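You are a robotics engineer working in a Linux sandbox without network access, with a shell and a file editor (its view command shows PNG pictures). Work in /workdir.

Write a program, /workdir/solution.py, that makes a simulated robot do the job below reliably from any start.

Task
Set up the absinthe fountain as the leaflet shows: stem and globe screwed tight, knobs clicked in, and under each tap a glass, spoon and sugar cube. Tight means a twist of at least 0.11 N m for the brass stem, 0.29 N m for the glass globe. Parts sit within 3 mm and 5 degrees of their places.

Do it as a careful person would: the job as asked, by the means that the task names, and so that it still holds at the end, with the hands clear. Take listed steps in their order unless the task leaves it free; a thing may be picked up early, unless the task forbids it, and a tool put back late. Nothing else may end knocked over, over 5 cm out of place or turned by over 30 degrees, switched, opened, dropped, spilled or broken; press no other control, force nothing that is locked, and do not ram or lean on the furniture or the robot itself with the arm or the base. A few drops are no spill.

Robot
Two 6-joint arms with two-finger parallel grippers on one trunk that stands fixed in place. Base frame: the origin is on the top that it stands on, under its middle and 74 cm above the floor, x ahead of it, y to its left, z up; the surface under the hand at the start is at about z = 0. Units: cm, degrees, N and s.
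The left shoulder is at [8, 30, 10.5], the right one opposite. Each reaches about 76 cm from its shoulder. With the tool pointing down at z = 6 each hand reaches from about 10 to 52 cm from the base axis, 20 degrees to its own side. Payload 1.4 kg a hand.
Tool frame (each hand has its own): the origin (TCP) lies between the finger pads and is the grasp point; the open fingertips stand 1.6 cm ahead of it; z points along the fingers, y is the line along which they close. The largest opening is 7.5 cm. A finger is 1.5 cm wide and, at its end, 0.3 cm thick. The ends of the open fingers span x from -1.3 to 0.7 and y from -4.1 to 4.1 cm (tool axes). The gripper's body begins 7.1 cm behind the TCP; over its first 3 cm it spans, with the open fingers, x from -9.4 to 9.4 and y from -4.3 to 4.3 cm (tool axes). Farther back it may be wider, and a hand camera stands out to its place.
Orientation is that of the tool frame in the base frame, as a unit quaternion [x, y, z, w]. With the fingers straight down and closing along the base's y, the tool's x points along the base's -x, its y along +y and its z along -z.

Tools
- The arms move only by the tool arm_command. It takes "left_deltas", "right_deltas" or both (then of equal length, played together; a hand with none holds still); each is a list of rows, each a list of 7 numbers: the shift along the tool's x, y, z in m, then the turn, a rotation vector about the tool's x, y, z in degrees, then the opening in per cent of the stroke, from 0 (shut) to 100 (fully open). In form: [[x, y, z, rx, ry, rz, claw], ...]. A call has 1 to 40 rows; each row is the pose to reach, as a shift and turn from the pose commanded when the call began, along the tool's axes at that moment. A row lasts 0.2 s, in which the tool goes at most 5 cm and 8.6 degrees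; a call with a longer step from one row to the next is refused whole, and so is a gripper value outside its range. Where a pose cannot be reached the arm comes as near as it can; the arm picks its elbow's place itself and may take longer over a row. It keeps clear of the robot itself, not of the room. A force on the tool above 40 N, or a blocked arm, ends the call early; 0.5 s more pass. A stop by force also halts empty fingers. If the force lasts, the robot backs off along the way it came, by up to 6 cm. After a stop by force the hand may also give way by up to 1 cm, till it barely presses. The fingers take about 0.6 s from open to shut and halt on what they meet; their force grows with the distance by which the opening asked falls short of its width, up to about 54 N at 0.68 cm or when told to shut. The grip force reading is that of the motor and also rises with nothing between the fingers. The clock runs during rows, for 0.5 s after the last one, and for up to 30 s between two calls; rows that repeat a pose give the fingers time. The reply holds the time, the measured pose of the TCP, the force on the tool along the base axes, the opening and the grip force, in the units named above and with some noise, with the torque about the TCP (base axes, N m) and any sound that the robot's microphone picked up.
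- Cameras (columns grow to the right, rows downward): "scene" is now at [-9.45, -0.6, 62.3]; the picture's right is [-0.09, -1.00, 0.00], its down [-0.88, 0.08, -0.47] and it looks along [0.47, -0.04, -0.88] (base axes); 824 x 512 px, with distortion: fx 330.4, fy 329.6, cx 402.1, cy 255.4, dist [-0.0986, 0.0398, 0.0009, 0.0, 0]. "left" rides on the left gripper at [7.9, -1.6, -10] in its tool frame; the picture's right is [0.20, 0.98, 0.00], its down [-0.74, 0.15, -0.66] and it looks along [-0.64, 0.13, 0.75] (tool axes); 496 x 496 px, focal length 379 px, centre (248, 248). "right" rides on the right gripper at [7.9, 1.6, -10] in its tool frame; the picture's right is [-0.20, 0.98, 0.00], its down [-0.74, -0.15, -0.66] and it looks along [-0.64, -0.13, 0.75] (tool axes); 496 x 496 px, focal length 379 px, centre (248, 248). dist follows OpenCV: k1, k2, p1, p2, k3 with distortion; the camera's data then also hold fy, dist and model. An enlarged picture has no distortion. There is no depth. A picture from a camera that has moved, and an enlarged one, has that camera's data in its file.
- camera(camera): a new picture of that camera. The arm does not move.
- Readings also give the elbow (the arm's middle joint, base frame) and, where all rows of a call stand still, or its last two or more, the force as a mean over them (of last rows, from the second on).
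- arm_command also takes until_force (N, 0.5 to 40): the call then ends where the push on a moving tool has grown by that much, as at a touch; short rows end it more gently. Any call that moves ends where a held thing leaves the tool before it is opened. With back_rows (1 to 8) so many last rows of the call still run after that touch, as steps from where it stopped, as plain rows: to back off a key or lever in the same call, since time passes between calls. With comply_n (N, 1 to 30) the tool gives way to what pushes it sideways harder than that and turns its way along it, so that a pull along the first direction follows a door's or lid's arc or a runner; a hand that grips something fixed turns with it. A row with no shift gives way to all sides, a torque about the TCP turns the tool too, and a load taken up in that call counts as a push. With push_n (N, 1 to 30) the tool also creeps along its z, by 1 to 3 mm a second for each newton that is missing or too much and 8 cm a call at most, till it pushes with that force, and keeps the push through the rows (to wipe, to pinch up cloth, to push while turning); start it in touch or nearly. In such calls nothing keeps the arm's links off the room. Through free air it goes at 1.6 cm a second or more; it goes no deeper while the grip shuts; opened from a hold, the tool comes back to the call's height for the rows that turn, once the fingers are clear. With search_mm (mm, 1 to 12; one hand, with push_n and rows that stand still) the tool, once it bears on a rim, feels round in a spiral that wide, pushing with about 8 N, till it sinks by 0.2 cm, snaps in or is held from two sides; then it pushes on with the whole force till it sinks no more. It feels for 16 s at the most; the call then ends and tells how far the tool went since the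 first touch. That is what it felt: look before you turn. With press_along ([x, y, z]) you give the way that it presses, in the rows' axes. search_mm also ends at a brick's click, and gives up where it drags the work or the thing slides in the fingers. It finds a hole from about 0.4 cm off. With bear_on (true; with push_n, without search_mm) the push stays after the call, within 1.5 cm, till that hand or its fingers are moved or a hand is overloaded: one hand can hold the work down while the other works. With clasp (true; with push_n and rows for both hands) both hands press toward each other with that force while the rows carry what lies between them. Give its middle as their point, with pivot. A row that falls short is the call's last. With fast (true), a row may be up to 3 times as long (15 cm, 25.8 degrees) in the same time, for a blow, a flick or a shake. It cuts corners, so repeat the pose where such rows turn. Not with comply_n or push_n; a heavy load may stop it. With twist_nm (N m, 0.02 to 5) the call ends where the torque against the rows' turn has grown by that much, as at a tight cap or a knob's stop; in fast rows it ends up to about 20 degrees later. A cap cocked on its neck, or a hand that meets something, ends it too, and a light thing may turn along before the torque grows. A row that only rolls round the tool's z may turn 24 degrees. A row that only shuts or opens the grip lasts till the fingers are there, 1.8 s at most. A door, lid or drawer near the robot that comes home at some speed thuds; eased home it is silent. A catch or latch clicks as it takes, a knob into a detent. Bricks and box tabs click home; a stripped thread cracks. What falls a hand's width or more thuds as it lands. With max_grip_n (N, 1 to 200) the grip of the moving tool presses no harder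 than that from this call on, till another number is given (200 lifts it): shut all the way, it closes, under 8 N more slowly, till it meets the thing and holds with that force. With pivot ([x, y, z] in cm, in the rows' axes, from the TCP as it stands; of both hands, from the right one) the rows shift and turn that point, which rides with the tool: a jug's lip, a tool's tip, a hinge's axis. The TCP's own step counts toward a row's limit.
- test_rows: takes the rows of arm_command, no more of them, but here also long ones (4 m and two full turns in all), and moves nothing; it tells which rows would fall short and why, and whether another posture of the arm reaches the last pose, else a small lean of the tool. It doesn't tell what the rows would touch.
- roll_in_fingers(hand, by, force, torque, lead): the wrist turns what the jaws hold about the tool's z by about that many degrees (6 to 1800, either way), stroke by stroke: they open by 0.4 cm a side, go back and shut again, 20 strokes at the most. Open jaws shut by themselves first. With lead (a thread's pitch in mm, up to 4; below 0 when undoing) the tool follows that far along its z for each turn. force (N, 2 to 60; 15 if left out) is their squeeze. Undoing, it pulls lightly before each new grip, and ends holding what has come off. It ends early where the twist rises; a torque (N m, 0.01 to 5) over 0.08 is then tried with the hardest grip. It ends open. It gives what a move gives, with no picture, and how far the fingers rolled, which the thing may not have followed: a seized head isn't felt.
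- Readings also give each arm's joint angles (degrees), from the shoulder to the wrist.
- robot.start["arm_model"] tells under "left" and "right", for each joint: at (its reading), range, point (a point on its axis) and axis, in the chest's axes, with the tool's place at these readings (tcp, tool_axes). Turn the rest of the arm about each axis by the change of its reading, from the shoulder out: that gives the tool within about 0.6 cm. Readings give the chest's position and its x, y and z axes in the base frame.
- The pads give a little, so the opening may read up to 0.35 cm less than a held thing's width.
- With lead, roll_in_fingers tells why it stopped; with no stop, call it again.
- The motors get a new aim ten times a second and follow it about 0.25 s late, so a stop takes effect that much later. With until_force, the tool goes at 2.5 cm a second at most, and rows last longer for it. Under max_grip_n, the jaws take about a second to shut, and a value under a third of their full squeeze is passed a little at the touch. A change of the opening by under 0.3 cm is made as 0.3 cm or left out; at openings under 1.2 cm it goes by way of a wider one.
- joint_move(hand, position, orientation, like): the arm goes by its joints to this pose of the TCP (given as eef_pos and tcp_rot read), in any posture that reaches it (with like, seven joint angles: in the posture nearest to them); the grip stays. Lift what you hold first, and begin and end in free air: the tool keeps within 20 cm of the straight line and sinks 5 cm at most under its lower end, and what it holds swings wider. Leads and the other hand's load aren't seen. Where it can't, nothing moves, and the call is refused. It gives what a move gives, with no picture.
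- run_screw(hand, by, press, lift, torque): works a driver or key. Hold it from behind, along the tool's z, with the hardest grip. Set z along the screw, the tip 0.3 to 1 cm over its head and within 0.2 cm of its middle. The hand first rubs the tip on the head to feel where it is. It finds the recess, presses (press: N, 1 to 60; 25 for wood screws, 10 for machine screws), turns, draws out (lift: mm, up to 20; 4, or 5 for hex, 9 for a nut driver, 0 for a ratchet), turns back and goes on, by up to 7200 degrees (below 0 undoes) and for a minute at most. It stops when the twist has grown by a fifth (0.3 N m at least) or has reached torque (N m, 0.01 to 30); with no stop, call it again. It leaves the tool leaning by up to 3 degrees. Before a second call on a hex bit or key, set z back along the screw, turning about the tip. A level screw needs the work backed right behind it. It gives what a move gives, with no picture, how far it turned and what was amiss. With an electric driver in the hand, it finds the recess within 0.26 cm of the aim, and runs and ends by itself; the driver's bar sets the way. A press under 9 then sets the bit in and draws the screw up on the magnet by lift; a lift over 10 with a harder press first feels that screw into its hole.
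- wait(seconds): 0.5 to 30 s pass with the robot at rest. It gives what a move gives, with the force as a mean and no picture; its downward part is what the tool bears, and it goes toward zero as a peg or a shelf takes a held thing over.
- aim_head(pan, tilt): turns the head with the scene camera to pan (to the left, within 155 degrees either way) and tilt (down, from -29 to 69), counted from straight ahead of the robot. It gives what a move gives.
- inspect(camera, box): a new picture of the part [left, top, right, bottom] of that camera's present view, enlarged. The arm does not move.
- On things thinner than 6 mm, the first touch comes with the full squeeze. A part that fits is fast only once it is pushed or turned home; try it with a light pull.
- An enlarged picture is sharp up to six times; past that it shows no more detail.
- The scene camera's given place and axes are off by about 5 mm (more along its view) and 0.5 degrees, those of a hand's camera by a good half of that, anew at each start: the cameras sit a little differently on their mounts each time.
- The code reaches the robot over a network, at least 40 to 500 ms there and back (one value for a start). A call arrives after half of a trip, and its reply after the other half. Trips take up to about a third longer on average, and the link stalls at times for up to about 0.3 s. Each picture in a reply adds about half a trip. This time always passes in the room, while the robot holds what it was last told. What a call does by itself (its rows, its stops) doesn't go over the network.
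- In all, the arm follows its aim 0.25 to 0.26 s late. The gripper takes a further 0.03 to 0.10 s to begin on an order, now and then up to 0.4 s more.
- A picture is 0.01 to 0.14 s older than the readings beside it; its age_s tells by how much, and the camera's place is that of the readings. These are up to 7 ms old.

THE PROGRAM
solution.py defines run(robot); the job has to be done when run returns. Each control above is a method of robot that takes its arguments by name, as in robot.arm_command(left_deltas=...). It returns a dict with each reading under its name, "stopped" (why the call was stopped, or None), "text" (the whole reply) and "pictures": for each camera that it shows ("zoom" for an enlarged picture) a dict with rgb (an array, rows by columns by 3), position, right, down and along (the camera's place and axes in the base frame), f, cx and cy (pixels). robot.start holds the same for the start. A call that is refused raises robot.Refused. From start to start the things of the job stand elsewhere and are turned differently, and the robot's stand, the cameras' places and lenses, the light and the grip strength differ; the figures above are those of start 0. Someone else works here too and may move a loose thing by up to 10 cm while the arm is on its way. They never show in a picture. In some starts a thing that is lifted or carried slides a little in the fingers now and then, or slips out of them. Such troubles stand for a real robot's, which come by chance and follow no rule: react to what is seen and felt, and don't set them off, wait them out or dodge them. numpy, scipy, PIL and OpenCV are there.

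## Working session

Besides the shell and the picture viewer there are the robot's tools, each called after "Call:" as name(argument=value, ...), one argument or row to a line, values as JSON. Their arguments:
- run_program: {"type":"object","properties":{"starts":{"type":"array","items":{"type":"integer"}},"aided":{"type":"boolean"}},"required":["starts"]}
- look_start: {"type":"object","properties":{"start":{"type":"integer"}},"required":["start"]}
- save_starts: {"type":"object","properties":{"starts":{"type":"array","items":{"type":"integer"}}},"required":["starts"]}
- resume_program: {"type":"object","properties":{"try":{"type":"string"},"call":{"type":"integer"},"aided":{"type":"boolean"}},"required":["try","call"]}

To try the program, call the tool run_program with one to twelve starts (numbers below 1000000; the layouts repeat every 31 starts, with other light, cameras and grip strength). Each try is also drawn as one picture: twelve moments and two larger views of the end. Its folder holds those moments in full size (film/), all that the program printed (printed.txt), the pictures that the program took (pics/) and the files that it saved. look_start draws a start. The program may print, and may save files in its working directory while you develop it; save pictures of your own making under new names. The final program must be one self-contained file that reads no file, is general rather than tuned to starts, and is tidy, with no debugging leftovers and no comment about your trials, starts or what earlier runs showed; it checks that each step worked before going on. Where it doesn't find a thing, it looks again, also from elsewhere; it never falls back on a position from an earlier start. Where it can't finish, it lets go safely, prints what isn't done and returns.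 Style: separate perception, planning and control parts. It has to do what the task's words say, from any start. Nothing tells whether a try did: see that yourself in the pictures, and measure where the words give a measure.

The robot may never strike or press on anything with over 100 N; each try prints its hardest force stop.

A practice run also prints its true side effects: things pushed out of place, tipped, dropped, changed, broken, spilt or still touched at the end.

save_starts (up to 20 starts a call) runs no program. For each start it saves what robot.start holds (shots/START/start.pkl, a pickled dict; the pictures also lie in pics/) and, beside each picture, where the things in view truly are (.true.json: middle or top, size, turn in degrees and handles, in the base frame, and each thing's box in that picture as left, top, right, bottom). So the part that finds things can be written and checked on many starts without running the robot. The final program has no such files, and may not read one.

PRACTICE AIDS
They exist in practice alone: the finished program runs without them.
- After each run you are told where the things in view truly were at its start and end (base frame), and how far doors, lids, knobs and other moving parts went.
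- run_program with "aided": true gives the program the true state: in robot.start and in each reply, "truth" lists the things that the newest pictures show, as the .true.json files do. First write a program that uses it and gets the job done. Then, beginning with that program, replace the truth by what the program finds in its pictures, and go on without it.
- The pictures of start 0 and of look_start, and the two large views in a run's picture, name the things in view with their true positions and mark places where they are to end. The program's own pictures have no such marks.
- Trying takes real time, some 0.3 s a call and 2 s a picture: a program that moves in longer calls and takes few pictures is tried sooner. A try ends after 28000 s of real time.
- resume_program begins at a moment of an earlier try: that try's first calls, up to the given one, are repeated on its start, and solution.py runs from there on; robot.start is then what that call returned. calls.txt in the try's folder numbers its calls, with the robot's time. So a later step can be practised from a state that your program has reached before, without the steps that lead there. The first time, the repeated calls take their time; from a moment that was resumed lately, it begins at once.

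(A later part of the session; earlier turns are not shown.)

```bash
cd /workdir; ls; wc -l src/*.py; cat src/00_head.py src/60_job.py
```

```text
build.py
data
dev.py
exp
lg.sh
mont.py
pics
py
runs
shots
show_truth.py
solution.py
src
start0
    18 src/00_head.py
    99 src/10_geometry.py
   396 src/20_shapes.py
   368 src/30_vision.py
   162 src/35_search.py
   157 src/40_arm.py
   146 src/45_room.py
   286 src/47_grasps.py
   128 src/48_places.py
   209 src/50_rig.py
   153 src/52_scout.py
   344 src/55_hands.py
   280 src/60_job.py
    87 src/kin0.py
  2833 total
"""Sets up the absinthe fountain with a two-armed robot.

The file has five parts: geometry, the shapes of the things, perception (outlines of known
shapes fitted to pictures), planning (kinematics, clearance, grasps, paths) and control (moves
steered by the cameras), followed by the leaflet's steps. Units are cm, degrees and N.
"""
import collections
import contextlib
import copy
import functools
import itertools
import math

import cv2
import numpy as np
from scipy.sparse.csgraph import dijkstra
from scipy.spatial import ConvexHull
from scipy.spatial.transform import Rotation


# ------------------------------------------------------------------------------------------------
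# The job
# ------------------------------------------------------------------------------------------------

PATIENCE = 8   # setbacks at one place before giving up
STAGINGS = 4   # rounds of moving parts to where they can be reached


class Job:
    """Follows the leaflet, checks each step, and goes back to whatever is not right."""

    def __init__(self, robot):
        self.rig = Rig(robot)
        self.scout = Scout(self.rig)
        self.base, self.things = self.scout.base, self.scout.things
        self.planner = Planner(self.rig.arms, self.things, self.rig.head_pose[:3, 3])
        self.hands = Hands(self.rig, self.planner, self.base)
        self.places, self.last_seen = leaflet_places(), {}
        self.stagings, self.snaps_before = STAGINGS, {}

    def run(self):
        """A part that is in its place but cannot be put quite right does not hold up the later steps."""
        setbacks = collections.Counter()
        while True:
            place = next((place for place in self.places
                          if not place.done and not (place.thing and setbacks[place] >= PATIENCE)), None)
            if setbacks[place] >= PATIENCE:
                break
            try:
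                self.find_all(place)
                if place:
                    self.fill(place)
                elif self.finish():
                    break
            except Setback as setback:
                print(f"Setback: {setback}")
                setbacks[place] += 1
                self.recover(setback)
        self.wind_up()

    # Finding

    def find_all(self, place):
        """Makes sure that the parts are known, at least those for this place."""
        if self.base not in self.things:
            self.scout.find_base()
            self.scout.survey(LEAST)
            self.last_seen = dict.fromkeys(self.scout.missing(), self.base.position)
        if self.last_seen or (place and place.kind in self.scout.missing()):
            self.look_again()
        if not len(self.planner.table):
            self.planner.mark_out()
        if place and not place.thing and not self.loose(place.kind):
            raise Setback(f"no {place.kind} was found")

    def look_again(self):
        """Looks for missing parts near where they were, then all round, then from above with the hands."""
        scout, hands, places = self.scout, self.hands, self.last_seen
        self.last_seen = {}
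        for parked in (False, True):
            for kind in set(scout.missing()) & set(places):
                for arm in self.rig.arms if parked else ():
                    hands.rise(arm, 8 * (norm(arm.q - PARKED) > 8))
                    hands.park(arm)
                self.rig.face(places[kind])
                scout.gather(scout.head_sight(self.rig.pan), [kind], around(places[kind], 15), True)
        if scout.missing():
            scout.survey(scout.missing(), True)
        for spot in scout.blind_spots(next(iter(places.values()), self.base.position))[:14]:
            if not scout.missing():
                break
            arm = min(self.rig.arms, key=lambda arm: norm(arm.foot[:3, 3] - spot))
            hands.bring_out(arm, self.base)
            for posture in self.planner.viewpoints(arm, spot)[:1]:
                hands.travel(arm, posture, opening=OPENING)
                scout.gather(scout.hand_sight(arm), scout.missing(), around(spot, 22), True)
        if scout.missing():
            scout.phantoms.clear()

    def loose(self, kind):
        return [thing for thing in self.scout.all(kind) if all(place.thing is not thing for place in self.places)]

    def guides(self, place):
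        """What the cameras go by near a place: the base, the stem and what the part rests on."""
        near = dict.fromkeys([self.places[0], place.under])
        return [self.base] + [other.thing for other in near if other and other is not place and other.thing]

    # The steps

    def fill(self, place):
        """Does what is still to do at a place, or at a like one that is better done first."""
        if place.thing is None:
            free = [other for other in self.places if other.kind == place.kind and other.thing is None]
            held = [arm.held for arm in self.rig.arms if arm.held]
            if held and held[0].kind != place.kind:
                return self.put_aside(held[0])
            if self.stagings and not held:
                self.stage()
            _, thing, place, *_ = rehearse(self.planner, self.base, held or self.loose(place.kind), free)
            self.snaps_before[place] = self.rig.snaps
            arm = self.insert(thing, place)
        elif place.kind not in (*SCREWED, "knob"):
            arm = self.adjust(place)
        if place.kind in SCREWED:
            arm = self.hands.screw(place.thing, SCREWED[place.kind], self.guides(place))
            place.seat(place.thing, self.base)
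        elif place.kind == "knob":
            arm = self.hands.click(place.thing, self.guides(place))
            if self.rig.snaps == self.snaps_before[place]:
                raise Setback("the knob has not clicked")
            place.seat(place.thing, self.base)
        place.done = True
        for each in self.rig.arms:
            each.snags.clear()
        self.review(arm)
        if not place.done:
            raise Setback(f"the {place.kind} is not quite in its place")

    def stage(self):
        """Moves the parts that would be out of reach when their turn comes."""
        while self.stagings:
            self.stagings -= 1
            free = [place for place in self.places if place.thing is None]
            things = [thing for kind in PARTS for thing in self.loose(kind)]
            moves = 0
            for thing, spots in hemmed_in(self.planner, self.base, things, free):
                if self.planner.route(thing, spots):
                    self.hands.set_down(*self.hands.bring(thing, spots))
                    moves += 1
            self.stagings *= moves > 0

    def insert(self, thing, place):
        """Brings a part to its place and leaves it there, not yet turned or pushed home."""
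        hands, guides = self.hands, self.guides(place)
        arm, goal = hands.bring(thing, place.goal(self.base))
        if place.kind in SCREWED:
            hands.line_up(arm, goal, 1.15, guides)
            hands.feel_in(arm, goal, 0.75, 0.25)
        elif place.kind == "crossarm":
            hands.line_up(arm, goal, 4.5, guides)
            hands.lower(arm, goal, 3.3)
            hands.feel_in(arm, goal, 3.0, 0.15)
        elif place.kind == "knob":
            place.under.thing.frame.reset(spread=FREEDOM["crossarm"])
            hands.line_up(arm, goal, 1.7, guides, 0.05)
            for height in (1.2, 0.7, 0.2):
                hands.lower(arm, goal, height)
        else:
            hands.line_up(arm, goal, 1.1 if place.kind == "lid" else 0.7, guides)
            hands.lower(arm, goal, 0.03 if place.kind == "glass" else 0.1)
        try:
            hands.let_go(arm)
        finally:
            if not arm.held:
                place.seat(thing, self.base, 0.15 * (place.kind in (*SCREWED, "knob")))
        return arm

    def adjust(self, place):
        """Puts right a part that is nearly in its place."""
        hands, thing, guides = self.hands, place.thing, self.guides(place)
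        knobs = [other.thing for other in self.places if other.kind == "knob" and other.done]
        if place.kind == "crossarm" and knobs:
            return hands.swing(thing, knobs, guides + [thing])
        hold, goal = hands.hold_on([thing])[1], place.goal(self.base)
        goal = goal.only(np.argmin([gap(thing.pose, pose)[1] for pose in goal.poses]))
        try:
            hands.take(thing, hold, 0.6, guides)
            hands.set_down(hold.arm, goal, guides, 0.1)
        finally:
            if hold.arm.held:
                place.thing = None
            elif thing.frame.parent is None:
                place.seat(thing, self.base)
        return hold.arm

    def put_aside(self, thing):
        stops = self.planner.stops(thing, Goal(thing.pose))[0][:100]
        self.hands.set_down(*self.hands.bring(thing, Goal(stops[:, None] @ TURNS[thing.kind])))

    # Checking

    def review(self, arm=None):
        """Measures the base and the parts on it anew, and notes which are not in their places."""
        rig, base = self.rig, self.base
        filled = [place for place in self.places if place.thing]
        parts = [place.thing for place in filled]
        rig.face(base.position)
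        frame = rig.head_frame()
        views = [rig.head_view(frame, np.vstack([thing.corners() for thing in [base] + parts]))]
        views += [rig.hand_view(arm)] if arm else []
        stand(base, base.pose, 0.3, 2)
        for place in filled:
            place.thing.frame.reset(spread=scatter(FREEDOM[place.kind]) / 6)
        self.hands.look(arm or rig.arms[0], [base] + parts, views)
        self.scout.fix_base()
        self.hands.confirm(base, views)
        doubtful = []
        for place in filled:
            frame = place.thing.frame
            before = frame.pose, frame.covariance
            borne, seen = revise(views, place.thing, self.things, scatter(FREEDOM[place.kind]))
            if (borne < 0.35 and seen > 0.6) or not place.is_right(base, self.places):
                doubtful.append(place)
                frame.reset(*before)
        for place in doubtful:
            self.examine(place)

    def examine(self, place):
        """Settles by a close look whether a part is in its place."""
        thing, spread = place.thing, scatter(FREEDOM[place.kind])
        others = [self.base] + [other.thing for other in self.places if other.thing and other is not place]
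        views = self.hands.close_views(thing, others)
        thing.frame.reset(spread=spread / 3)
        Fit([(view, part) for part in others + [thing] for view in views], self.things)
        borne, seen = revise(views, thing, self.things, spread)
        if borne < 0.3 and seen > 0.6:
            self.forget(thing)
        place.done = place.done and place.is_right(self.base, self.places)

    def finish(self):
        """Whether a last look, with the hands out of the way, finds nothing new to put right."""
        done = [place for place in self.places if place.done]
        for arm in self.rig.arms:
            self.hands.park(arm)
        self.review()
        return all(place.done for place in done)

    # Setbacks

    def recover(self, setback):
        """Gets the hands clear after a setback, and forgets what is not where it was."""
        try:
            lost = setback.thing if isinstance(setback, Lost) else None
            doubtful = [place for place in self.places if lost and place.thing is lost]
            if lost and not doubtful:
                self.forget(lost)
            for arm in self.rig.arms:
                self.rig.relax(arm)
                if arm.held and arm.width < arm.grip.width / 2:
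                    self.forget(arm.held)
                    arm.held = None
                if arm.held:
                    self.hands.rise(arm, 3)
                    self.hands.look_in_hand(arm)
                elif arm.engaged:
                    self.hands.let_go(arm)
                elif arm.snags and norm(arm.q - PARKED) > 8:
                    self.hands.rise(arm, 3)
            for place in doubtful:
                self.examine(place)
        except Setback as further:
            print(f"Setback: {further}")

    def forget(self, thing):
        self.stagings = STAGINGS
        if thing is self.base:
            return self.scout.find_base()
        self.last_seen[thing.kind] = thing.middle
        self.scout.strike_off(thing)
        for place in self.places:
            if place.thing is thing:
                place.thing, place.done = None, False

    def wind_up(self):
        """Lets go safely, takes the hands away and says what is not done."""
        for arm in self.rig.arms:
            with contextlib.suppress(Setback):
                if arm.held:
                    self.put_aside(arm.held)
                self.hands.park(arm)
        undone = [place.kind for place in self.places if not place.done]
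        print("Not done: " + ", ".join(undone) if undone else "The fountain is set up.")


def run(robot):
    job = Job(robot)
    job.rig.park_both()
    job.run()
```

```bash
cd /workdir; cat src/55_hands.py
```

```text
# ------------------------------------------------------------------------------------------------
# Control: looking, taking, carrying and letting go
# ------------------------------------------------------------------------------------------------

def slip(pose, slide, turn):
    """Covariance of a pose in the tool frame for a thing that may have slid and turned between the pads."""
    return scatter((slide, slide / 3, slide, turn / 3, turn, turn / 3), inverse(pose))


def far_apart(postures, count):
    """Some of the postures: a middling one, then each as far from those before as can be."""
    chosen = []
    for _ in range(min(count, len(postures))):
        apart = [norm(postures - q) for q in chosen] or [-norm(postures - postures.mean(0))]
        chosen.append(postures[np.min(apart, 0).argmax()])
    return chosen


class Hands:
    """Moves things about, steered by the cameras."""

    def __init__(self, rig, planner, base):
        self.rig, self.planner, self.things, self.base = rig, planner, planner.things, base
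        self.calibrated = set()

    # Looking

    def views(self, arm, points):
        """New views of some points: the head's, enlarged round them, and the hand's."""
        rig = self.rig
        rig.face(points.mean(0))
        views = [rig.head_view(rig.head_frame(), points), rig.hand_view(arm)]
        return [view for view in views if view]

    def look(self, arm, wanted, views):
        """Fits the wanted things, and with them the hand's true pose, to the views."""
        arm.loosen()
        arm.lens.reset(spread=(0.02, 0.05))
        fit = Fit([(view, thing) for view in views for thing in wanted], self.things)
        arm.learn()
        arm.lens.reset(arm.lens.expected)
        for frame in fit.frames:
            if any(thing.frame.rides_on(frame) for thing in wanted) and frame is not arm.frame:
                frame.reset(spread=frame.posterior + 0.002 * frame.covariance)
        return fit

    def calibrate(self, arm, landmark):
        """Finds the hand camera's place from the fingers, and the arm's errors from views of a landmark."""
        q = self.planner.viewpoints(arm, self.base.middle)
        if len(q) >= 20:
            landmark = self.base
        else:
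            q = self.planner.viewpoints(arm, landmark.middle)
            stand(landmark, landmark.pose, 0.3, 3)
        fingers = []
        for posture in far_apart(q, 5):
            self.travel(arm, posture, opening=OPENING)
            arm.lens.reset(arm.lens.pose, (0.3, 0.25))
            view = self.rig.hand_view(arm)
            view.blockers = [arm.palm]
            if Fit([(view, arm.fingers())]).traces:
                fingers.append(to_twist(inverse(arm.mount) @ arm.lens.pose))
            arm.lens.reset(arm.mount @ from_twist(np.median(fingers or [np.zeros(6)], 0)))
            view.blockers += [arm.fingers()] + self.rig.other(arm).body()
            self.look(arm, [landmark], [view] if landmark is self.base else self.views(arm, landmark.corners()))
        self.calibrated.add(arm)

    def look_in_hand(self, arm, guides=(), points=None):
        """Finds how the held thing sits in the fingers, among the things that guide it."""
        thing, frame = arm.held, arm.held.frame
        if arm.width < arm.grip.width / 2:
            raise Setback(f"the {thing.kind} has left the hand")
        views = self.views(arm, thing.corners() if points is None else points)
        frame.reset(spread=frame.covariance + slip(frame.pose, 0.03, 0.4))
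        self.look(arm, [*guides, thing], views)
        if guides:
            self.confirm(self.base, views)
        borne, seen = revise(views, thing, self.things, slip(frame.pose, 0.3, 5))
        if borne < 0.3 and seen > 1:
            raise Setback(f"the {thing.kind} is not seen in the hand")

    def close_views(self, thing, guides):
        """Enlarged views of a part on the fountain from two sides, by a hand's camera."""
        options = {arm: self.planner.viewpoints(arm, thing.middle, thing)[:30] for arm in self.rig.arms}
        arm = max(options, key=lambda arm: len(options[arm]) - 0.2 * norm(arm.foot[:3, 3] - thing.middle))
        self.bring_out(arm, self.base)
        views = []
        for posture in far_apart(options[arm], 2):
            self.travel(arm, posture, opening=OPENING)
            self.look(arm, guides, [self.rig.hand_view(arm)])
            views += [view.detach() for view in [self.rig.hand_view(arm, thing.corners(), 4)] if view]
        return views

    def confirm(self, thing, views, least=0.4):
        """Makes sure that views which take in a thing show it where it is thought to be."""
        borne, seen = agreement(views, thing, self.things)
        if seen > 0.25 and borne < least:
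            raise Lost(thing)

    # Moving

    def travel(self, arm, goal, level=False, opening=None, pace=1.0):
        """Goes to a posture by a clear way; `level` keeps the held thing upright where it can."""
        load = upright = None
        width = arm.width if arm.held else max(arm.width, opening or 0)
        if arm.held:
            load = apply(arm.held.frame.pose, arm.held.shape.skin)
            upright = arm.held.frame.pose[:3, 2] if level else None
        search = functools.partial(self.planner.space(arm, arm.held, False).path, arm.q, goal, width, load)
        legs = search(upright) or (search() if level else None)
        if legs is None:
            arm.snags.append(goal)
            raise Setback(f"the {arm.name} arm has no clear way")
        self.rig.follow(arm, legs, pace, 3, opening)

    def park(self, arm):
        if norm(arm.q - PARKED) > 8:
            self.travel(arm, PARKED)

    def bring_out(self, arm, thing):
        """Makes an arm ready to work on a thing."""
        self.park(self.rig.other(arm))
        if arm not in self.calibrated:
            self.calibrate(arm, thing)

    def rise(self, arm, height):
        """Lifts the hand straight up by this much, or as far as that leads into the clear."""
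        q = arm.solve(shift(0, 0, np.arange(0, height + 0.1, 0.5)) @ arm.present())
        load = arm.held and apply(arm.held.frame.pose, arm.held.shape.skin)
        gaps = self.planner.space(arm, arm.held, False).clearance(q, arm.width, load)
        free = np.append(gaps >= min(gaps[0] - 0.3, 1), False).argmin()
        if free > 1 and joint_room(q[1]) > 0:
            self.rig.follow(arm, [q[:free]], 0.3)

    def reach(self, thing, hold, guides=()):
        """Brings the open fingers round a thing."""
        arm, grip, grasp = hold
        self.travel(arm, arm.solve(thing.pose @ grasp @ shift(0, 0, -grip.back)), opening=grip.opening)
        arm.grip = grip
        views = self.views(arm, thing.corners())
        if guides:
            self.look(arm, [*guides, thing], views)
            self.confirm(self.base, views)
            self.confirm(thing, views, 0.3)
        else:
            stand(thing, thing.pose, 0.4, 5)
            if self.look(arm, [thing], views).support(thing) < 0.55:
                raise Lost(thing)
        self.rig.glide(arm, thing.pose @ grasp @ shift(0, 0, -grip.back / 2))
        arm.engaged = True
        self.rig.glide(arm, thing.pose @ grasp, 0.25, 0.1)

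    def shut_on(self, thing, hold):
        arm, grip, _ = hold
        self.rig.grip(arm, 0, grip.force)
        if not -0.6 < arm.width - grip.width < 0.42:
            raise Setback(f"the fingers shut to {arm.width} cm, which is not the {thing.kind}'s width")

    def take(self, thing, hold, lift=LIFT + 0.4, guides=()):
        """Takes a thing and lifts it."""
        arm = hold.arm
        self.reach(thing, hold, guides)
        self.shut_on(thing, hold)
        arm.held, arm.source = thing, thing.pose
        pose = inverse(arm.present()) @ thing.pose
        thing.frame.parent = arm.frame
        thing.frame.reset(pose, slip(pose, 0.15, 3))
        self.rig.glide(arm, shift(0, 0, lift) @ arm.present(), within=0.4)
        self.look_in_hand(arm)

    def carry(self, arm, goal):
        """Carries the held thing to above the handiest of a goal's poses, and returns that one."""
        thing = arm.held
        grasp = inverse(thing.frame.pose)
        costs = self.planner.goal_costs(self.planner.space(arm, thing), arm.grip, goal, grasp[None], True)[0]
        if np.isinf(costs).all():
            raise Setback(f"the {thing.kind} cannot be put in place as it is held")
        goal = goal.only(costs.argmin())
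        level = thing.kind in ("glass", "globe") and lean(thing.pose) < 20
        self.travel(arm, arm.solve(shift(0, 0, goal.lift) @ goal.pose @ grasp), level, pace=0.7)
        return goal

    def line_up(self, arm, goal, height, guides, within=0.08):
        """Brings the held thing to this height straight above its goal, as the cameras show it."""
        thing = arm.held
        for attempt in range(8):
            points = np.vstack([thing.corners(), apply(goal.pose, thing.shape.corners)])
            self.look_in_hand(arm, guides, points)
            aim = shift(0, 0, height) @ goal.pose
            miss = norm((thing.position - aim[:3, 3]) * [1, 1, 0.3])
            if miss < within * (1 + attempt / 5) and gap(thing.pose, aim)[1] < 1.2 + attempt / 8:
                return
            self.rig.glide(arm, aim @ inverse(thing.frame.pose), 0.25, 0.06)
        raise Setback(f"the {thing.kind} could not be lined up")

    def lower(self, arm, goal, height):
        self.rig.glide(arm, shift(0, 0, height) @ goal.pose @ inverse(arm.held.frame.pose), 0.15, 0.08)

    def height_over(self, arm, goal):
        return arm.held.position[2] - goal.pose[2, 3]

    def feel_in(self, arm, goal, rim, enough):
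        """Lowers the held thing into a close fit, circling under a light push wherever it catches."""
        seat = goal.pose @ inverse(arm.held.frame.pose)
        self.rig.glide(arm, shift(0, 0, rim - 0.15) @ seat, 0.15)
        angles, radius, lead = np.linspace(0, 4 * np.pi, 17)[1:], 0.1, 0
        while radius < 0.6:
            before = self.height_over(arm, goal)
            if before < enough:
                return self.rig.relax(arm)
            radii = radius * np.minimum(np.minimum(angles, angles[-1] - angles) / 2, 1)
            heights = np.maximum(before - lead * angles / angles[-1], 0)
            postures = arm.solve(shift(radii * np.cos(angles), radii * np.sin(angles), heights) @ seat)
            self.rig.rows(arm, arm.pressing(postures, arm.held.position, 2), touching=True)
            sunk = before - self.height_over(arm, goal)
            radius, lead = (0.06, min(2 * sunk, 0.6)) if sunk > 0.07 else (radius + 0.12, 0)
            if sunk > 0.07 and before - sunk < rim - 0.25:
                seat = shift(0, 0, sunk - before) @ arm.present()
        raise Setback(f"the {arm.held.kind} did not go in")

    def let_go(self, arm, pose=None):
        """Opens the fingers and draws the hand back. What it held is taken to rest at `pose`."""
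        if arm.held:
            stand(arm.held, arm.held.pose if pose is None else pose, 0.25, 4)
        opening = min(OPENING, max(arm.grip.opening, arm.width + 0.8 * (arm.opening == 0)))
        self.rig.rows(arm, [self.rig.aim(arm)] * 3, np.linspace(arm.width, opening, 4)[1:])
        arm.held = None
        q = arm.solve(arm.present() @ shift(0, 0, -np.linspace(0, arm.grip.back + 0.3, 10)))
        self.rig.follow(arm, [q[:max(2, np.append(joint_room(q) > -1, False).argmin())]], 0.3)
        arm.engaged = False

    def set_down(self, arm, goal, guides=(), height=0.03):
        """Lowers the held thing onto its goal and lets go."""
        self.line_up(arm, goal, 0.7, guides, 0.08 if guides else 0.4)
        self.lower(arm, goal, height)
        self.let_go(arm, goal.pose)

    def bring(self, thing, goal):
        """Carries a thing to above its goal, setting it down and taking it anew where that is needed."""
        for _ in range(12):
            arm = next((arm for arm in self.rig.arms if arm.held is thing), None)
            route = self.planner.route(thing, goal) or self.planner.imagine(caution=-1).route(thing, goal)
            if route is None:
                break
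            if arm:
                where = self.carry(arm, route.first_stop)
                if route.first_stop is goal:
                    return arm, where
                self.set_down(arm, where)
            else:
                ready = route.hold.arm in self.calibrated
                self.bring_out(route.hold.arm, thing)
                if ready:
                    self.take(thing, route.hold)
        raise Setback(f"no way was found to bring the {thing.kind} to its place")

    def hold_on(self, things):
        """The handiest hold on one of some things that stay about where they are, its arm made ready."""
        options = [(*self.planner.hold(thing, GRIPS[thing.kind][0]), thing) for thing in things]
        _, hold, thing = min(options, key=lambda option: option[0])
        if hold is None:
            raise Setback(f"the {thing.kind} cannot be reached")
        self.bring_out(hold.arm, thing)
        return thing, hold

    def swing(self, crossarm, knobs, guides):
        """Takes the crossarm by a knob and swings it in line with the base."""
        knob, hold = self.hold_on(knobs)
        arm, base = hold.arm, self.base
        crossarm.frame.reset(spread=FREEDOM["crossarm"])
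        self.reach(knob, hold, guides)
        self.rig.grip(arm, 0, 15)
        for _ in range(5):
            crossarm.frame.reset(spread=scatter((0.02, 0.02, 0.02, 0.1, 0.1, 1)))
            self.look(arm, guides, self.views(arm, crossarm.corners()))
            back = rot_z(-heading(crossarm.frame.pose[:3, 0]))
            if gap(back, np.eye(4))[1] < 0.4:
                break
            self.rig.glide(arm, base.pose @ back @ inverse(base.pose) @ arm.present(), 0.15, 0.05)
            crossarm.frame.reset(back @ crossarm.frame.pose, FREEDOM["crossarm"])
        self.let_go(arm)
        return arm

    def click(self, knob, guides):
        """Pushes a knob home, harder and harder till it snaps."""
        hold = self.planner.push(knob)
        if hold is None:
            raise Setback("the knob cannot be pushed")
        rig, arm, hover = self.rig, hold.arm, HOVER * (hold.grip is PUSH)
        self.bring_out(arm, knob)
        self.reach(knob, hold, guides)
        touch = shift(0, 0, -hover) @ knob.pose @ hold.grasp
        if hover:
            rig.glide(arm, touch, 0.15)
        else:
            self.shut_on(knob, hold)
        q, snaps = arm.solve(touch), rig.snaps
        for force in range(8, 37, 4):
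            if rig.snaps == snaps:
                rig.ease(arm, arm.pressing(q, knob.position, force))
        rig.ease(arm, q)
        if hover:
            rig.glide(arm, shift(0, 0, 2 * hover) @ touch, 0.15)
        self.let_go(arm)
        return arm

    def screw(self, thing, torque, guides):
        """Turns a part down its thread stroke by stroke, till it holds against this torque."""
        hold, span = self.planner.stroke(thing)
        if hold is None:
            raise Setback(f"the {thing.kind} cannot be turned")
        rig, arm = self.rig, hold.arm
        self.bring_out(arm, thing)
        self.reach(thing, hold, guides)
        stroke = arm.solve(thing.pose @ rot_z(-np.linspace(0, span, span // 5 + 1)) @ hold.grasp)
        seated = False
        for _ in range(5 * 360 // span):
            self.shut_on(thing, hold)
            if not seated:
                seated = rig.rows(arm, list(stroke[1:]), touching=True, twist_nm=0.08)["stopped"]
            elif self.tighten(thing, hold, span, torque):
                self.let_go(arm)
                return arm
            else:
                seated = False
            back = stroke[norm(stroke - arm.q).argmin()::-1]
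            rig.grip(arm, hold.grip.opening)
            rig.rows(arm, [*back, back[-1], back[-1]], touching=True)
        raise Setback(f"the {thing.kind} did not come tight")

    def tighten(self, thing, hold, span, torque):
        """Twists a gripped part harder and harder, without pushing it aside, till the wrist reads this torque."""
        arm, _, grasp = hold
        axis, readings = apply(thing.pose, grasp[2, 3] * UP), [0]
        for twist in np.arange(0.3, 3.5, 0.1):
            angle = -heading((inverse(thing.pose) @ arm.present() @ inverse(grasp))[:3, 0])
            q = arm.solve(thing.pose @ rot_z(-angle) @ grasp)
            if angle > span or min(readings[-2:]) >= torque:
                break
            readings.append(self.rig.ease(arm, arm.pressing(q, axis, 5, twist))[arm.name + "_torque"][2])
        self.rig.ease(arm, arm.pressing(q, axis, 0, 0.2))
        return min(readings[-2:]) >= torque
```

```bash
cd /workdir; cat src/50_rig.py src/52_scout.py
```

```text
# ------------------------------------------------------------------------------------------------
# Control: moves and pictures
# ------------------------------------------------------------------------------------------------

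class Setback(Exception):
    """A move or a look did not go as planned."""


class Lost(Setback):
    """A thing is not where it was thought to be."""

    def __init__(self, thing):
        super().__init__(f"the {thing.kind} is not where it was")
        self.thing = thing


HEAD_TILT = 55


def pan_to(point):
    return float(np.clip(heading(point - [-3, 0, 0]), -75, 75))


class Rig:
    """The robot's controls, with the arms' models and the head camera's calibration."""

    def __init__(self, robot):
        self.robot = robot
        self.arms = [Arm("left", 1), Arm("right", -1)]
        self.head_error, self.home_pan, self.snaps = np.eye(4), None, 0
        self._note(robot.start)
        self.head_picture = robot.start["pictures"]["scene"]
        self.head_pose = camera_pose(self.head_picture)
        for arm in self.arms:
            arm.picture = robot.start["pictures"][arm.name]
            arm.mount = inverse(arm.reading) @ camera_pose(arm.picture)
            arm.lens.reset(arm.mount, (0.3, 0.25))

    def _note(self, reply):
        self.pan, self.tilt = reply["head pan, tilt"]
        for arm in self.arms:
            arm.read(reply)

    def call(self, control, **arguments):
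        try:
            reply = getattr(self.robot, control)(**arguments)
        except self.robot.Refused as refusal:
            raise Setback(f"{control} was refused: {refusal}") from None
        if "left_eef_pos" in reply:
            self._note(reply)
        self.snaps += "snap" in reply["text"].partition("heard")[2]
        return reply

    def other(self, arm):
        return self.arms[arm is self.arms[0]]

    # Moves

    def rows(self, arm, postures, openings=None, touching=False, **options):
        """Plays postures as rows; openings are in cm.

        In free air they count from where the arm stands, which makes up for its sag. After a call
        in touch with something they count from the last aim, which lies beyond what is touched.
        """
        openings = np.broadcast_to(arm.opening if openings is None else openings, len(postures))
        back = inverse(arm.as_read(self.aim(arm)))
        rows = []
        for T, opening in zip(back @ arm.as_read(np.array(postures)), openings):
            twist = to_twist(T)
            rows.append([*(twist[:3] / 100), *np.degrees(twist[3:]), min(100, 100 * opening / OPENING)])
        reply = self.call("arm_command", **{arm.name + "_deltas": np.array(rows).tolist()}, **options)
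        arm.opening = float(openings[-1])
        stopped = reply["stopped"] or ""
        arm.aim = postures[-1] if touching and not stopped else None
        if "blocked" in stopped or "force" in stopped or "leant on" in reply["text"]:
            arm.snags.append(arm.q)
            raise Setback(f"the {arm.name} arm met something")
        if stopped and not ("twist_nm" in options and "torque" in stopped):
            raise Setback(f"the {arm.name} arm was {stopped}")
        return reply

    def aim(self, arm):
        return arm.q if arm.aim is None else arm.aim

    def ease(self, arm, posture, step=1.5, **options):
        """Brings the aim to a posture in small steps, in touch with something."""
        start = self.aim(arm)
        count = min(int(np.abs(posture - start).max() / step) + 1, 38)
        return self.rows(arm, list(np.linspace(start, posture, count + 1)[1:]) + [posture], touching=True, **options)

    def relax(self, arm):
        """Takes the aim back to where the arm stands, so that it no longer presses."""
        if arm.aim is not None:
            self.ease(arm, arm.q)
            arm.aim = None

    def follow(self, arm, legs, pace=1.0, rest=1, opening=None):
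        """Moves along legs of postures, easing in and out of each."""
        self.relax(arm)
        timed = []
        for leg in legs:
            T = arm.as_read(leg)
            turns = Rotation.from_matrix(np.swapaxes(T[:-1, :3, :3], 1, 2) @ T[1:, :3, :3]).magnitude()
            efforts = np.maximum(norm(np.diff(T[:, :3, 3], axis=0)) / 3.6, np.degrees(turns) / 7) / pace
            effort = np.concatenate([[0], np.cumsum(efforts + 1e-6)])
            pieces = math.ceil(effort[-1] / 32)
            count = math.ceil(effort[-1] / pieces) + 2
            speeds = np.minimum(np.minimum(np.arange(1, count + 1), np.arange(count, 0, -1)), 3)
            for piece in range(pieces):
                marks = (piece + np.cumsum(speeds) / speeds.sum()) * effort[-1] / pieces
                timed.append(list(np.column_stack([np.interp(marks, effort, joint) for joint in leg.T])))
        timed[-1] += timed[-1][-1:] * rest
        while timed:
            postures = timed.pop(0)
            while timed and len(postures) + len(timed[0]) <= 40:
                postures += timed.pop(0)
            self.rows(arm, postures, opening)

    def line(self, arm, target, step=0.5, turn=2.0):
        """Postures along the straight way from the tool's present pose to a target."""
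        start = arm.present()
        postures = arm.solve(np.array([start] + straight(start, target, step, turn)))
        if joint_room(postures).min() < -1:
            raise Setback("a straight move is out of reach")
        return postures

    def glide(self, arm, target, pace=0.35, within=None):
        """Moves the tool straight to a pose and, if asked, trims it to within so many cm."""
        self.follow(arm, [self.line(arm, target)], pace)
        for _ in range(4) if within else ():
            distance, angle = gap(arm.present(), target)
            if distance < within and angle < 6 * within:
                break
            if distance > 2.5:
                raise Setback(f"the {arm.name} hand did not get there")
            self.rows(arm, [arm.solve(target)] * 2)

    def grip(self, arm, opening, force=None):
        """Opens or shuts the fingers where the hand stands."""
        limit = {} if force is None else {"max_grip_n": force}
        return self.rows(arm, [self.aim(arm)] * 2, opening, arm.aim is not None, **limit)

    # Pictures

    def aim_head(self, pan):
        if abs(pan - self.pan) + abs(HEAD_TILT - self.tilt) > 1:
            self.call("aim_head", pan=float(pan), tilt=HEAD_TILT)
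            self.head_picture = self.call("camera", camera="scene")["pictures"]["scene"]
            self.head_pose = camera_pose(self.head_picture)

    def face(self, point):
        """Turns the head so that it sees a point, if possible as it stood when it was calibrated."""
        pan = pan_to(point)
        if abs(pan - self.home_pan) < 40:
            self.aim_head(self.home_pan)
        elif abs(pan - self.pan) > 25:
            self.aim_head(pan)

    def head_frame(self):
        """The head camera's pose. Its calibration holds best at the pan where it was made."""
        if self.home_pan is None:
            return Frame(self.head_pose @ self.head_error, (0.5, 0.5, 1.0, 0.5, 0.5, 0.5))
        return Frame(self.head_pose @ self.head_error, [0.03 + 0.007 * abs(self.pan - self.home_pan)] * 2)

    def _enlarged(self, camera, picture, pose, points, margin):
        """A picture of the part of a camera's view that holds the points, or None if they are outside."""
        size = np.array(picture["rgb"].shape[1::-1])
        low, high = 0 * size, size
        if points is not None:
            local = apply(inverse(pose), points)
            flat = local[:, :2] / np.maximum(local[:, 2:], 1)
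            k1, k2 = picture.get("dist", (0, 0))[:2]
            square = (flat * flat).sum(1, keepdims=True).clip(0, 2.5)
            pixels = flat * (1 + k1 * square + k2 * square ** 2) * picture["f"] + [picture["cx"], picture["cy"]]
            pad = margin * picture["f"] / max(norm(local).mean(), 1)
            low, high = np.maximum(pixels.min(0) - pad, 0), np.minimum(pixels.max(0) + pad, size)
            if (high - low).min() < 4:
                return None
            half = max(((high - low) / size).max(), 1 / 6) * size / 2
            centre = np.clip((low + high) / 2, half, size - half)
            low, high = centre - half, centre + half
        return self.call("inspect", camera=camera, box=[int(round(v)) for v in (*low, *high)])["pictures"]["zoom"]

    def head_view(self, frame, points=None, margin=1.5):
        """A view from the head, enlarged round the points, or None."""
        picture = self._enlarged("scene", self.head_picture, frame.world, points, margin)
        if picture is None:
            return None
        blockers = [thing for arm in self.arms for thing in arm.body()]
        return View(picture, Frame(inverse(self.head_pose) @ camera_pose(picture), None, frame), blockers)

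    def hand_view(self, arm, points=None, margin=1.5):
        """A view from a hand, enlarged round the points if there are any, or None."""
        if points is None:
            picture = self.call("camera", camera=arm.name)["pictures"][arm.name]
        else:
            picture = self._enlarged(arm.name, arm.picture, arm.lens.world, points, margin)
        if picture is None:
            return None
        frame = Frame(inverse(arm.reading @ arm.mount) @ camera_pose(picture), None, arm.lens)
        return View(picture, frame, [arm.palm, arm.fingers()] + self.other(arm).body())

    def park_both(self):
        """Folds both arms back from the start, out of the head camera's way."""
        for posture in (RAISED, PARKED):
            for arm in self.arms:
                self.follow(arm, [np.linspace(arm.q, posture, 20)])


# ------------------------------------------------------------------------------------------------
# Control: looking for things
# ------------------------------------------------------------------------------------------------

# Things that are only kept clear of, and how many of each there may be.
FURNITURE = {"leaflet": 2, "stand": 1, "pick block": 1, "dish": 1, "block": 1}

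# What is looked for, in this order, and the least likeness that counts.
LEAST = {"leaflet": 0.48, "stand": 0.42, "pick block": 0.42, "dish": 0.48, "block": 0.42, "globe": 0.33,
         "glass": 0.42, "stem": 0.58, "crossarm": 0.48, "lid": 0.46, "spoon": 0.6, "cube": 0.62, "knob": 0.48}


def around(point, distance):
    return np.clip([point[:2] - distance, point[:2] + distance], *REACH)


class Sight:
    """A camera's whole view with its tints, and a way to enlarge parts of it."""

    def __init__(self, view, enlarge):
        self.view, self.enlarge, self.table = view, enlarge, table_colour(view)
        self.maps, self.enlarged = tint_maps(view, self.table), []

    def closer(self, thing):
        """An enlarged view of a thing, with its tints."""
        corners = thing.corners()
        for view, maps in self.enlarged:
            pixels = view.project(corners)[0]
            if view.inside(pixels, 12).all() and np.ptp(pixels, axis=0).max() > 30:
                return view, maps
        view = self.enlarge(corners) or self.view
        self.enlarged = self.enlarged[-3:] + [(view, tint_maps(view, self.table))]
        return self.enlarged[-1]

    def examine(self, thing, known):
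        """Fits a thing that may be here, and tells its likeness. Promising parts are enlarged."""
        least, score = LEAST[thing.kind], 0
        for close in (False, True):
            view, maps = self.closer(thing) if close else (self.view, self.maps)
            stand(thing, thing.pose, 1.5 * grain(thing.kind), 8)
            Fit([(view, thing)], known, 0.25)
            score = likeness(view, maps, thing, known)
            if thing.kind not in PARTS or contrasts(view, maps, thing.kind, thing.pose, np.zeros((1, 3))) < least - 0.1:
                break
        return 0 if intrudes(thing, known, 0.8) else score

    def find(self, kind, known, attitudes, area):
        """The likeliest thing of a kind that is not known yet, and its likeness."""
        best = 0, None
        for thing in sightings(self.view, self.maps, kind, attitudes, area, known + [POLE], 4):
            best = max(best, (self.examine(thing, known), thing), key=lambda item: item[0])
            if best[0] > LEAST[kind] + 0.2:
                break
        return best


class Scout:
    """Keeps the list of the things on the table."""

    def __init__(self, rig):
        self.rig, self.things, self.scores = rig, [], {}
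        self.base = Thing("base", Frame())
        self.phantoms = []   # doubtful sightings that a closer look did not bear out

    def all(self, kind):
        return [thing for thing in self.things if thing.kind == kind]

    def missing(self):
        return [kind for kind in LEAST if len(self.all(kind)) < PARTS.get(kind, 0)]

    def is_doubtful(self, thing):
        return self.scores[thing] < LEAST[thing.kind] + 0.15

    def strike_off(self, thing):
        self.things.remove(thing)
        if self.is_doubtful(thing):
            self.phantoms.append(Thing(thing.kind, Frame(thing.pose)))

    def head_sight(self, pan):
        rig = self.rig
        rig.aim_head(pan)
        frame = Frame(rig.head_frame().pose)
        return Sight(rig.head_view(frame), functools.partial(rig.head_view, frame))

    def hand_sight(self, arm):
        arm.lens.reset()
        return Sight(self.rig.hand_view(arm), functools.partial(self.rig.hand_view, arm))

    def gather(self, sight, kinds, area=REACH, any_way=False):
        """Adds what a sight shows of these kinds. A better match replaces a doubtful one."""
        for kind in kinds:
            count = (PARTS | FURNITURE)[kind]
            for _ in range(count):
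                full = len(self.all(kind)) == count
                rival = min(filter(self.is_doubtful, self.all(kind)), key=self.scores.get, default=None) if full else None
                if full and rival is None:
                    break
                known = [thing for thing in self.things if thing is not rival]
                score, thing = sight.find(kind, known + self.phantoms, RESTS[kind][:None if any_way else 1],
                                          np.maximum(area, [45, -np.inf]) if kind == "leaflet" else area)
                if score < self.scores.get(rival, LEAST[kind]):
                    break
                self.things[:] = known + [thing]
                self.scores[thing] = score
        self.add_rest(sight)

    def add_rest(self, sight):
        """The spoons hide most of their rest, so it is fitted from where they lie."""
        spoons = self.all("spoon")
        if len(spoons) == 2 and not self.all("rest"):
            pose = pose_of(spoons[0].pose[:3, :3], (spoons[0].position + spoons[1].position) / 2)
            rest = Thing("rest", Frame())
            stand(rest, pose @ shift(0, -1, -REST_HEIGHT) @ rot_z(90), 0.4, 3)
            Fit([(sight.closer(rest)[0], rest)], self.things)
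            self.things.append(rest)

    def find_base(self):
        """Finds the base, turns the head to it, and calibrates the head's camera by it."""
        rig, base = self.rig, self.base
        for pan in (0, -50, 50) if rig.home_pan is None else (rig.home_pan, -50, 50):
            sight = self.head_sight(pan)
            for guess in sightings(sight.view, sight.maps, "base", RESTS["base"], REACH, [POLE], 3):
                turns = guess.pose @ TURNS["base"]
                stand(base, min(turns, key=lambda pose: gap(pose, base.pose)[1]), 2, 5)
                if rig.home_pan is None:
                    rig.aim_head(pan_to(base.position))
                frame = rig.head_frame()
                view = rig.head_view(frame, base.corners(), 4)
                if view and Fit([(view, base)], self.things).support(base) > 0.6:
                    if rig.home_pan is None:
                        rig.head_error, rig.home_pan = inverse(rig.head_pose) @ frame.pose, rig.pan
                        self.things.append(base)
                    return self.fix_base()
        raise Setback("the base was not found")

    def fix_base(self):
        stand(self.base, shift(*self.base.position[:2], 0) @ rot_z(heading(self.base.pose[:3, 0])), 0.01, 0.03)

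    def survey(self, kinds, any_way=False):
        """Looks toward the base and to both sides of it."""
        for side in (0, -45, 45):
            self.gather(self.head_sight(pan_to(self.base.position + [0, side, 0])), kinds, any_way=any_way)

    def blind_spots(self, near):
        """Spots of the table to show to a hand's camera: those near a point or hidden from the head first."""
        grid = np.stack(np.meshgrid((16, 32, 48), np.arange(-75, 76, 18) + self.base.position[1], 0), -1).reshape(-1, 3)
        grid = grid[np.abs(grid[:, 1]) < REACH[1, 1] - 10]
        blockers = self.things + [thing for arm in self.rig.arms for thing in arm.parked_body()]
        hidden = np.mean([hidden_by(blockers, grid + [x, y, 1], self.rig.head_pose[:3, 3])
                          for x, y in itertools.product((-6, 0, 6), repeat=2)], 0)
        return grid[np.argsort(norm(grid - near) - 60 * hidden)]
```

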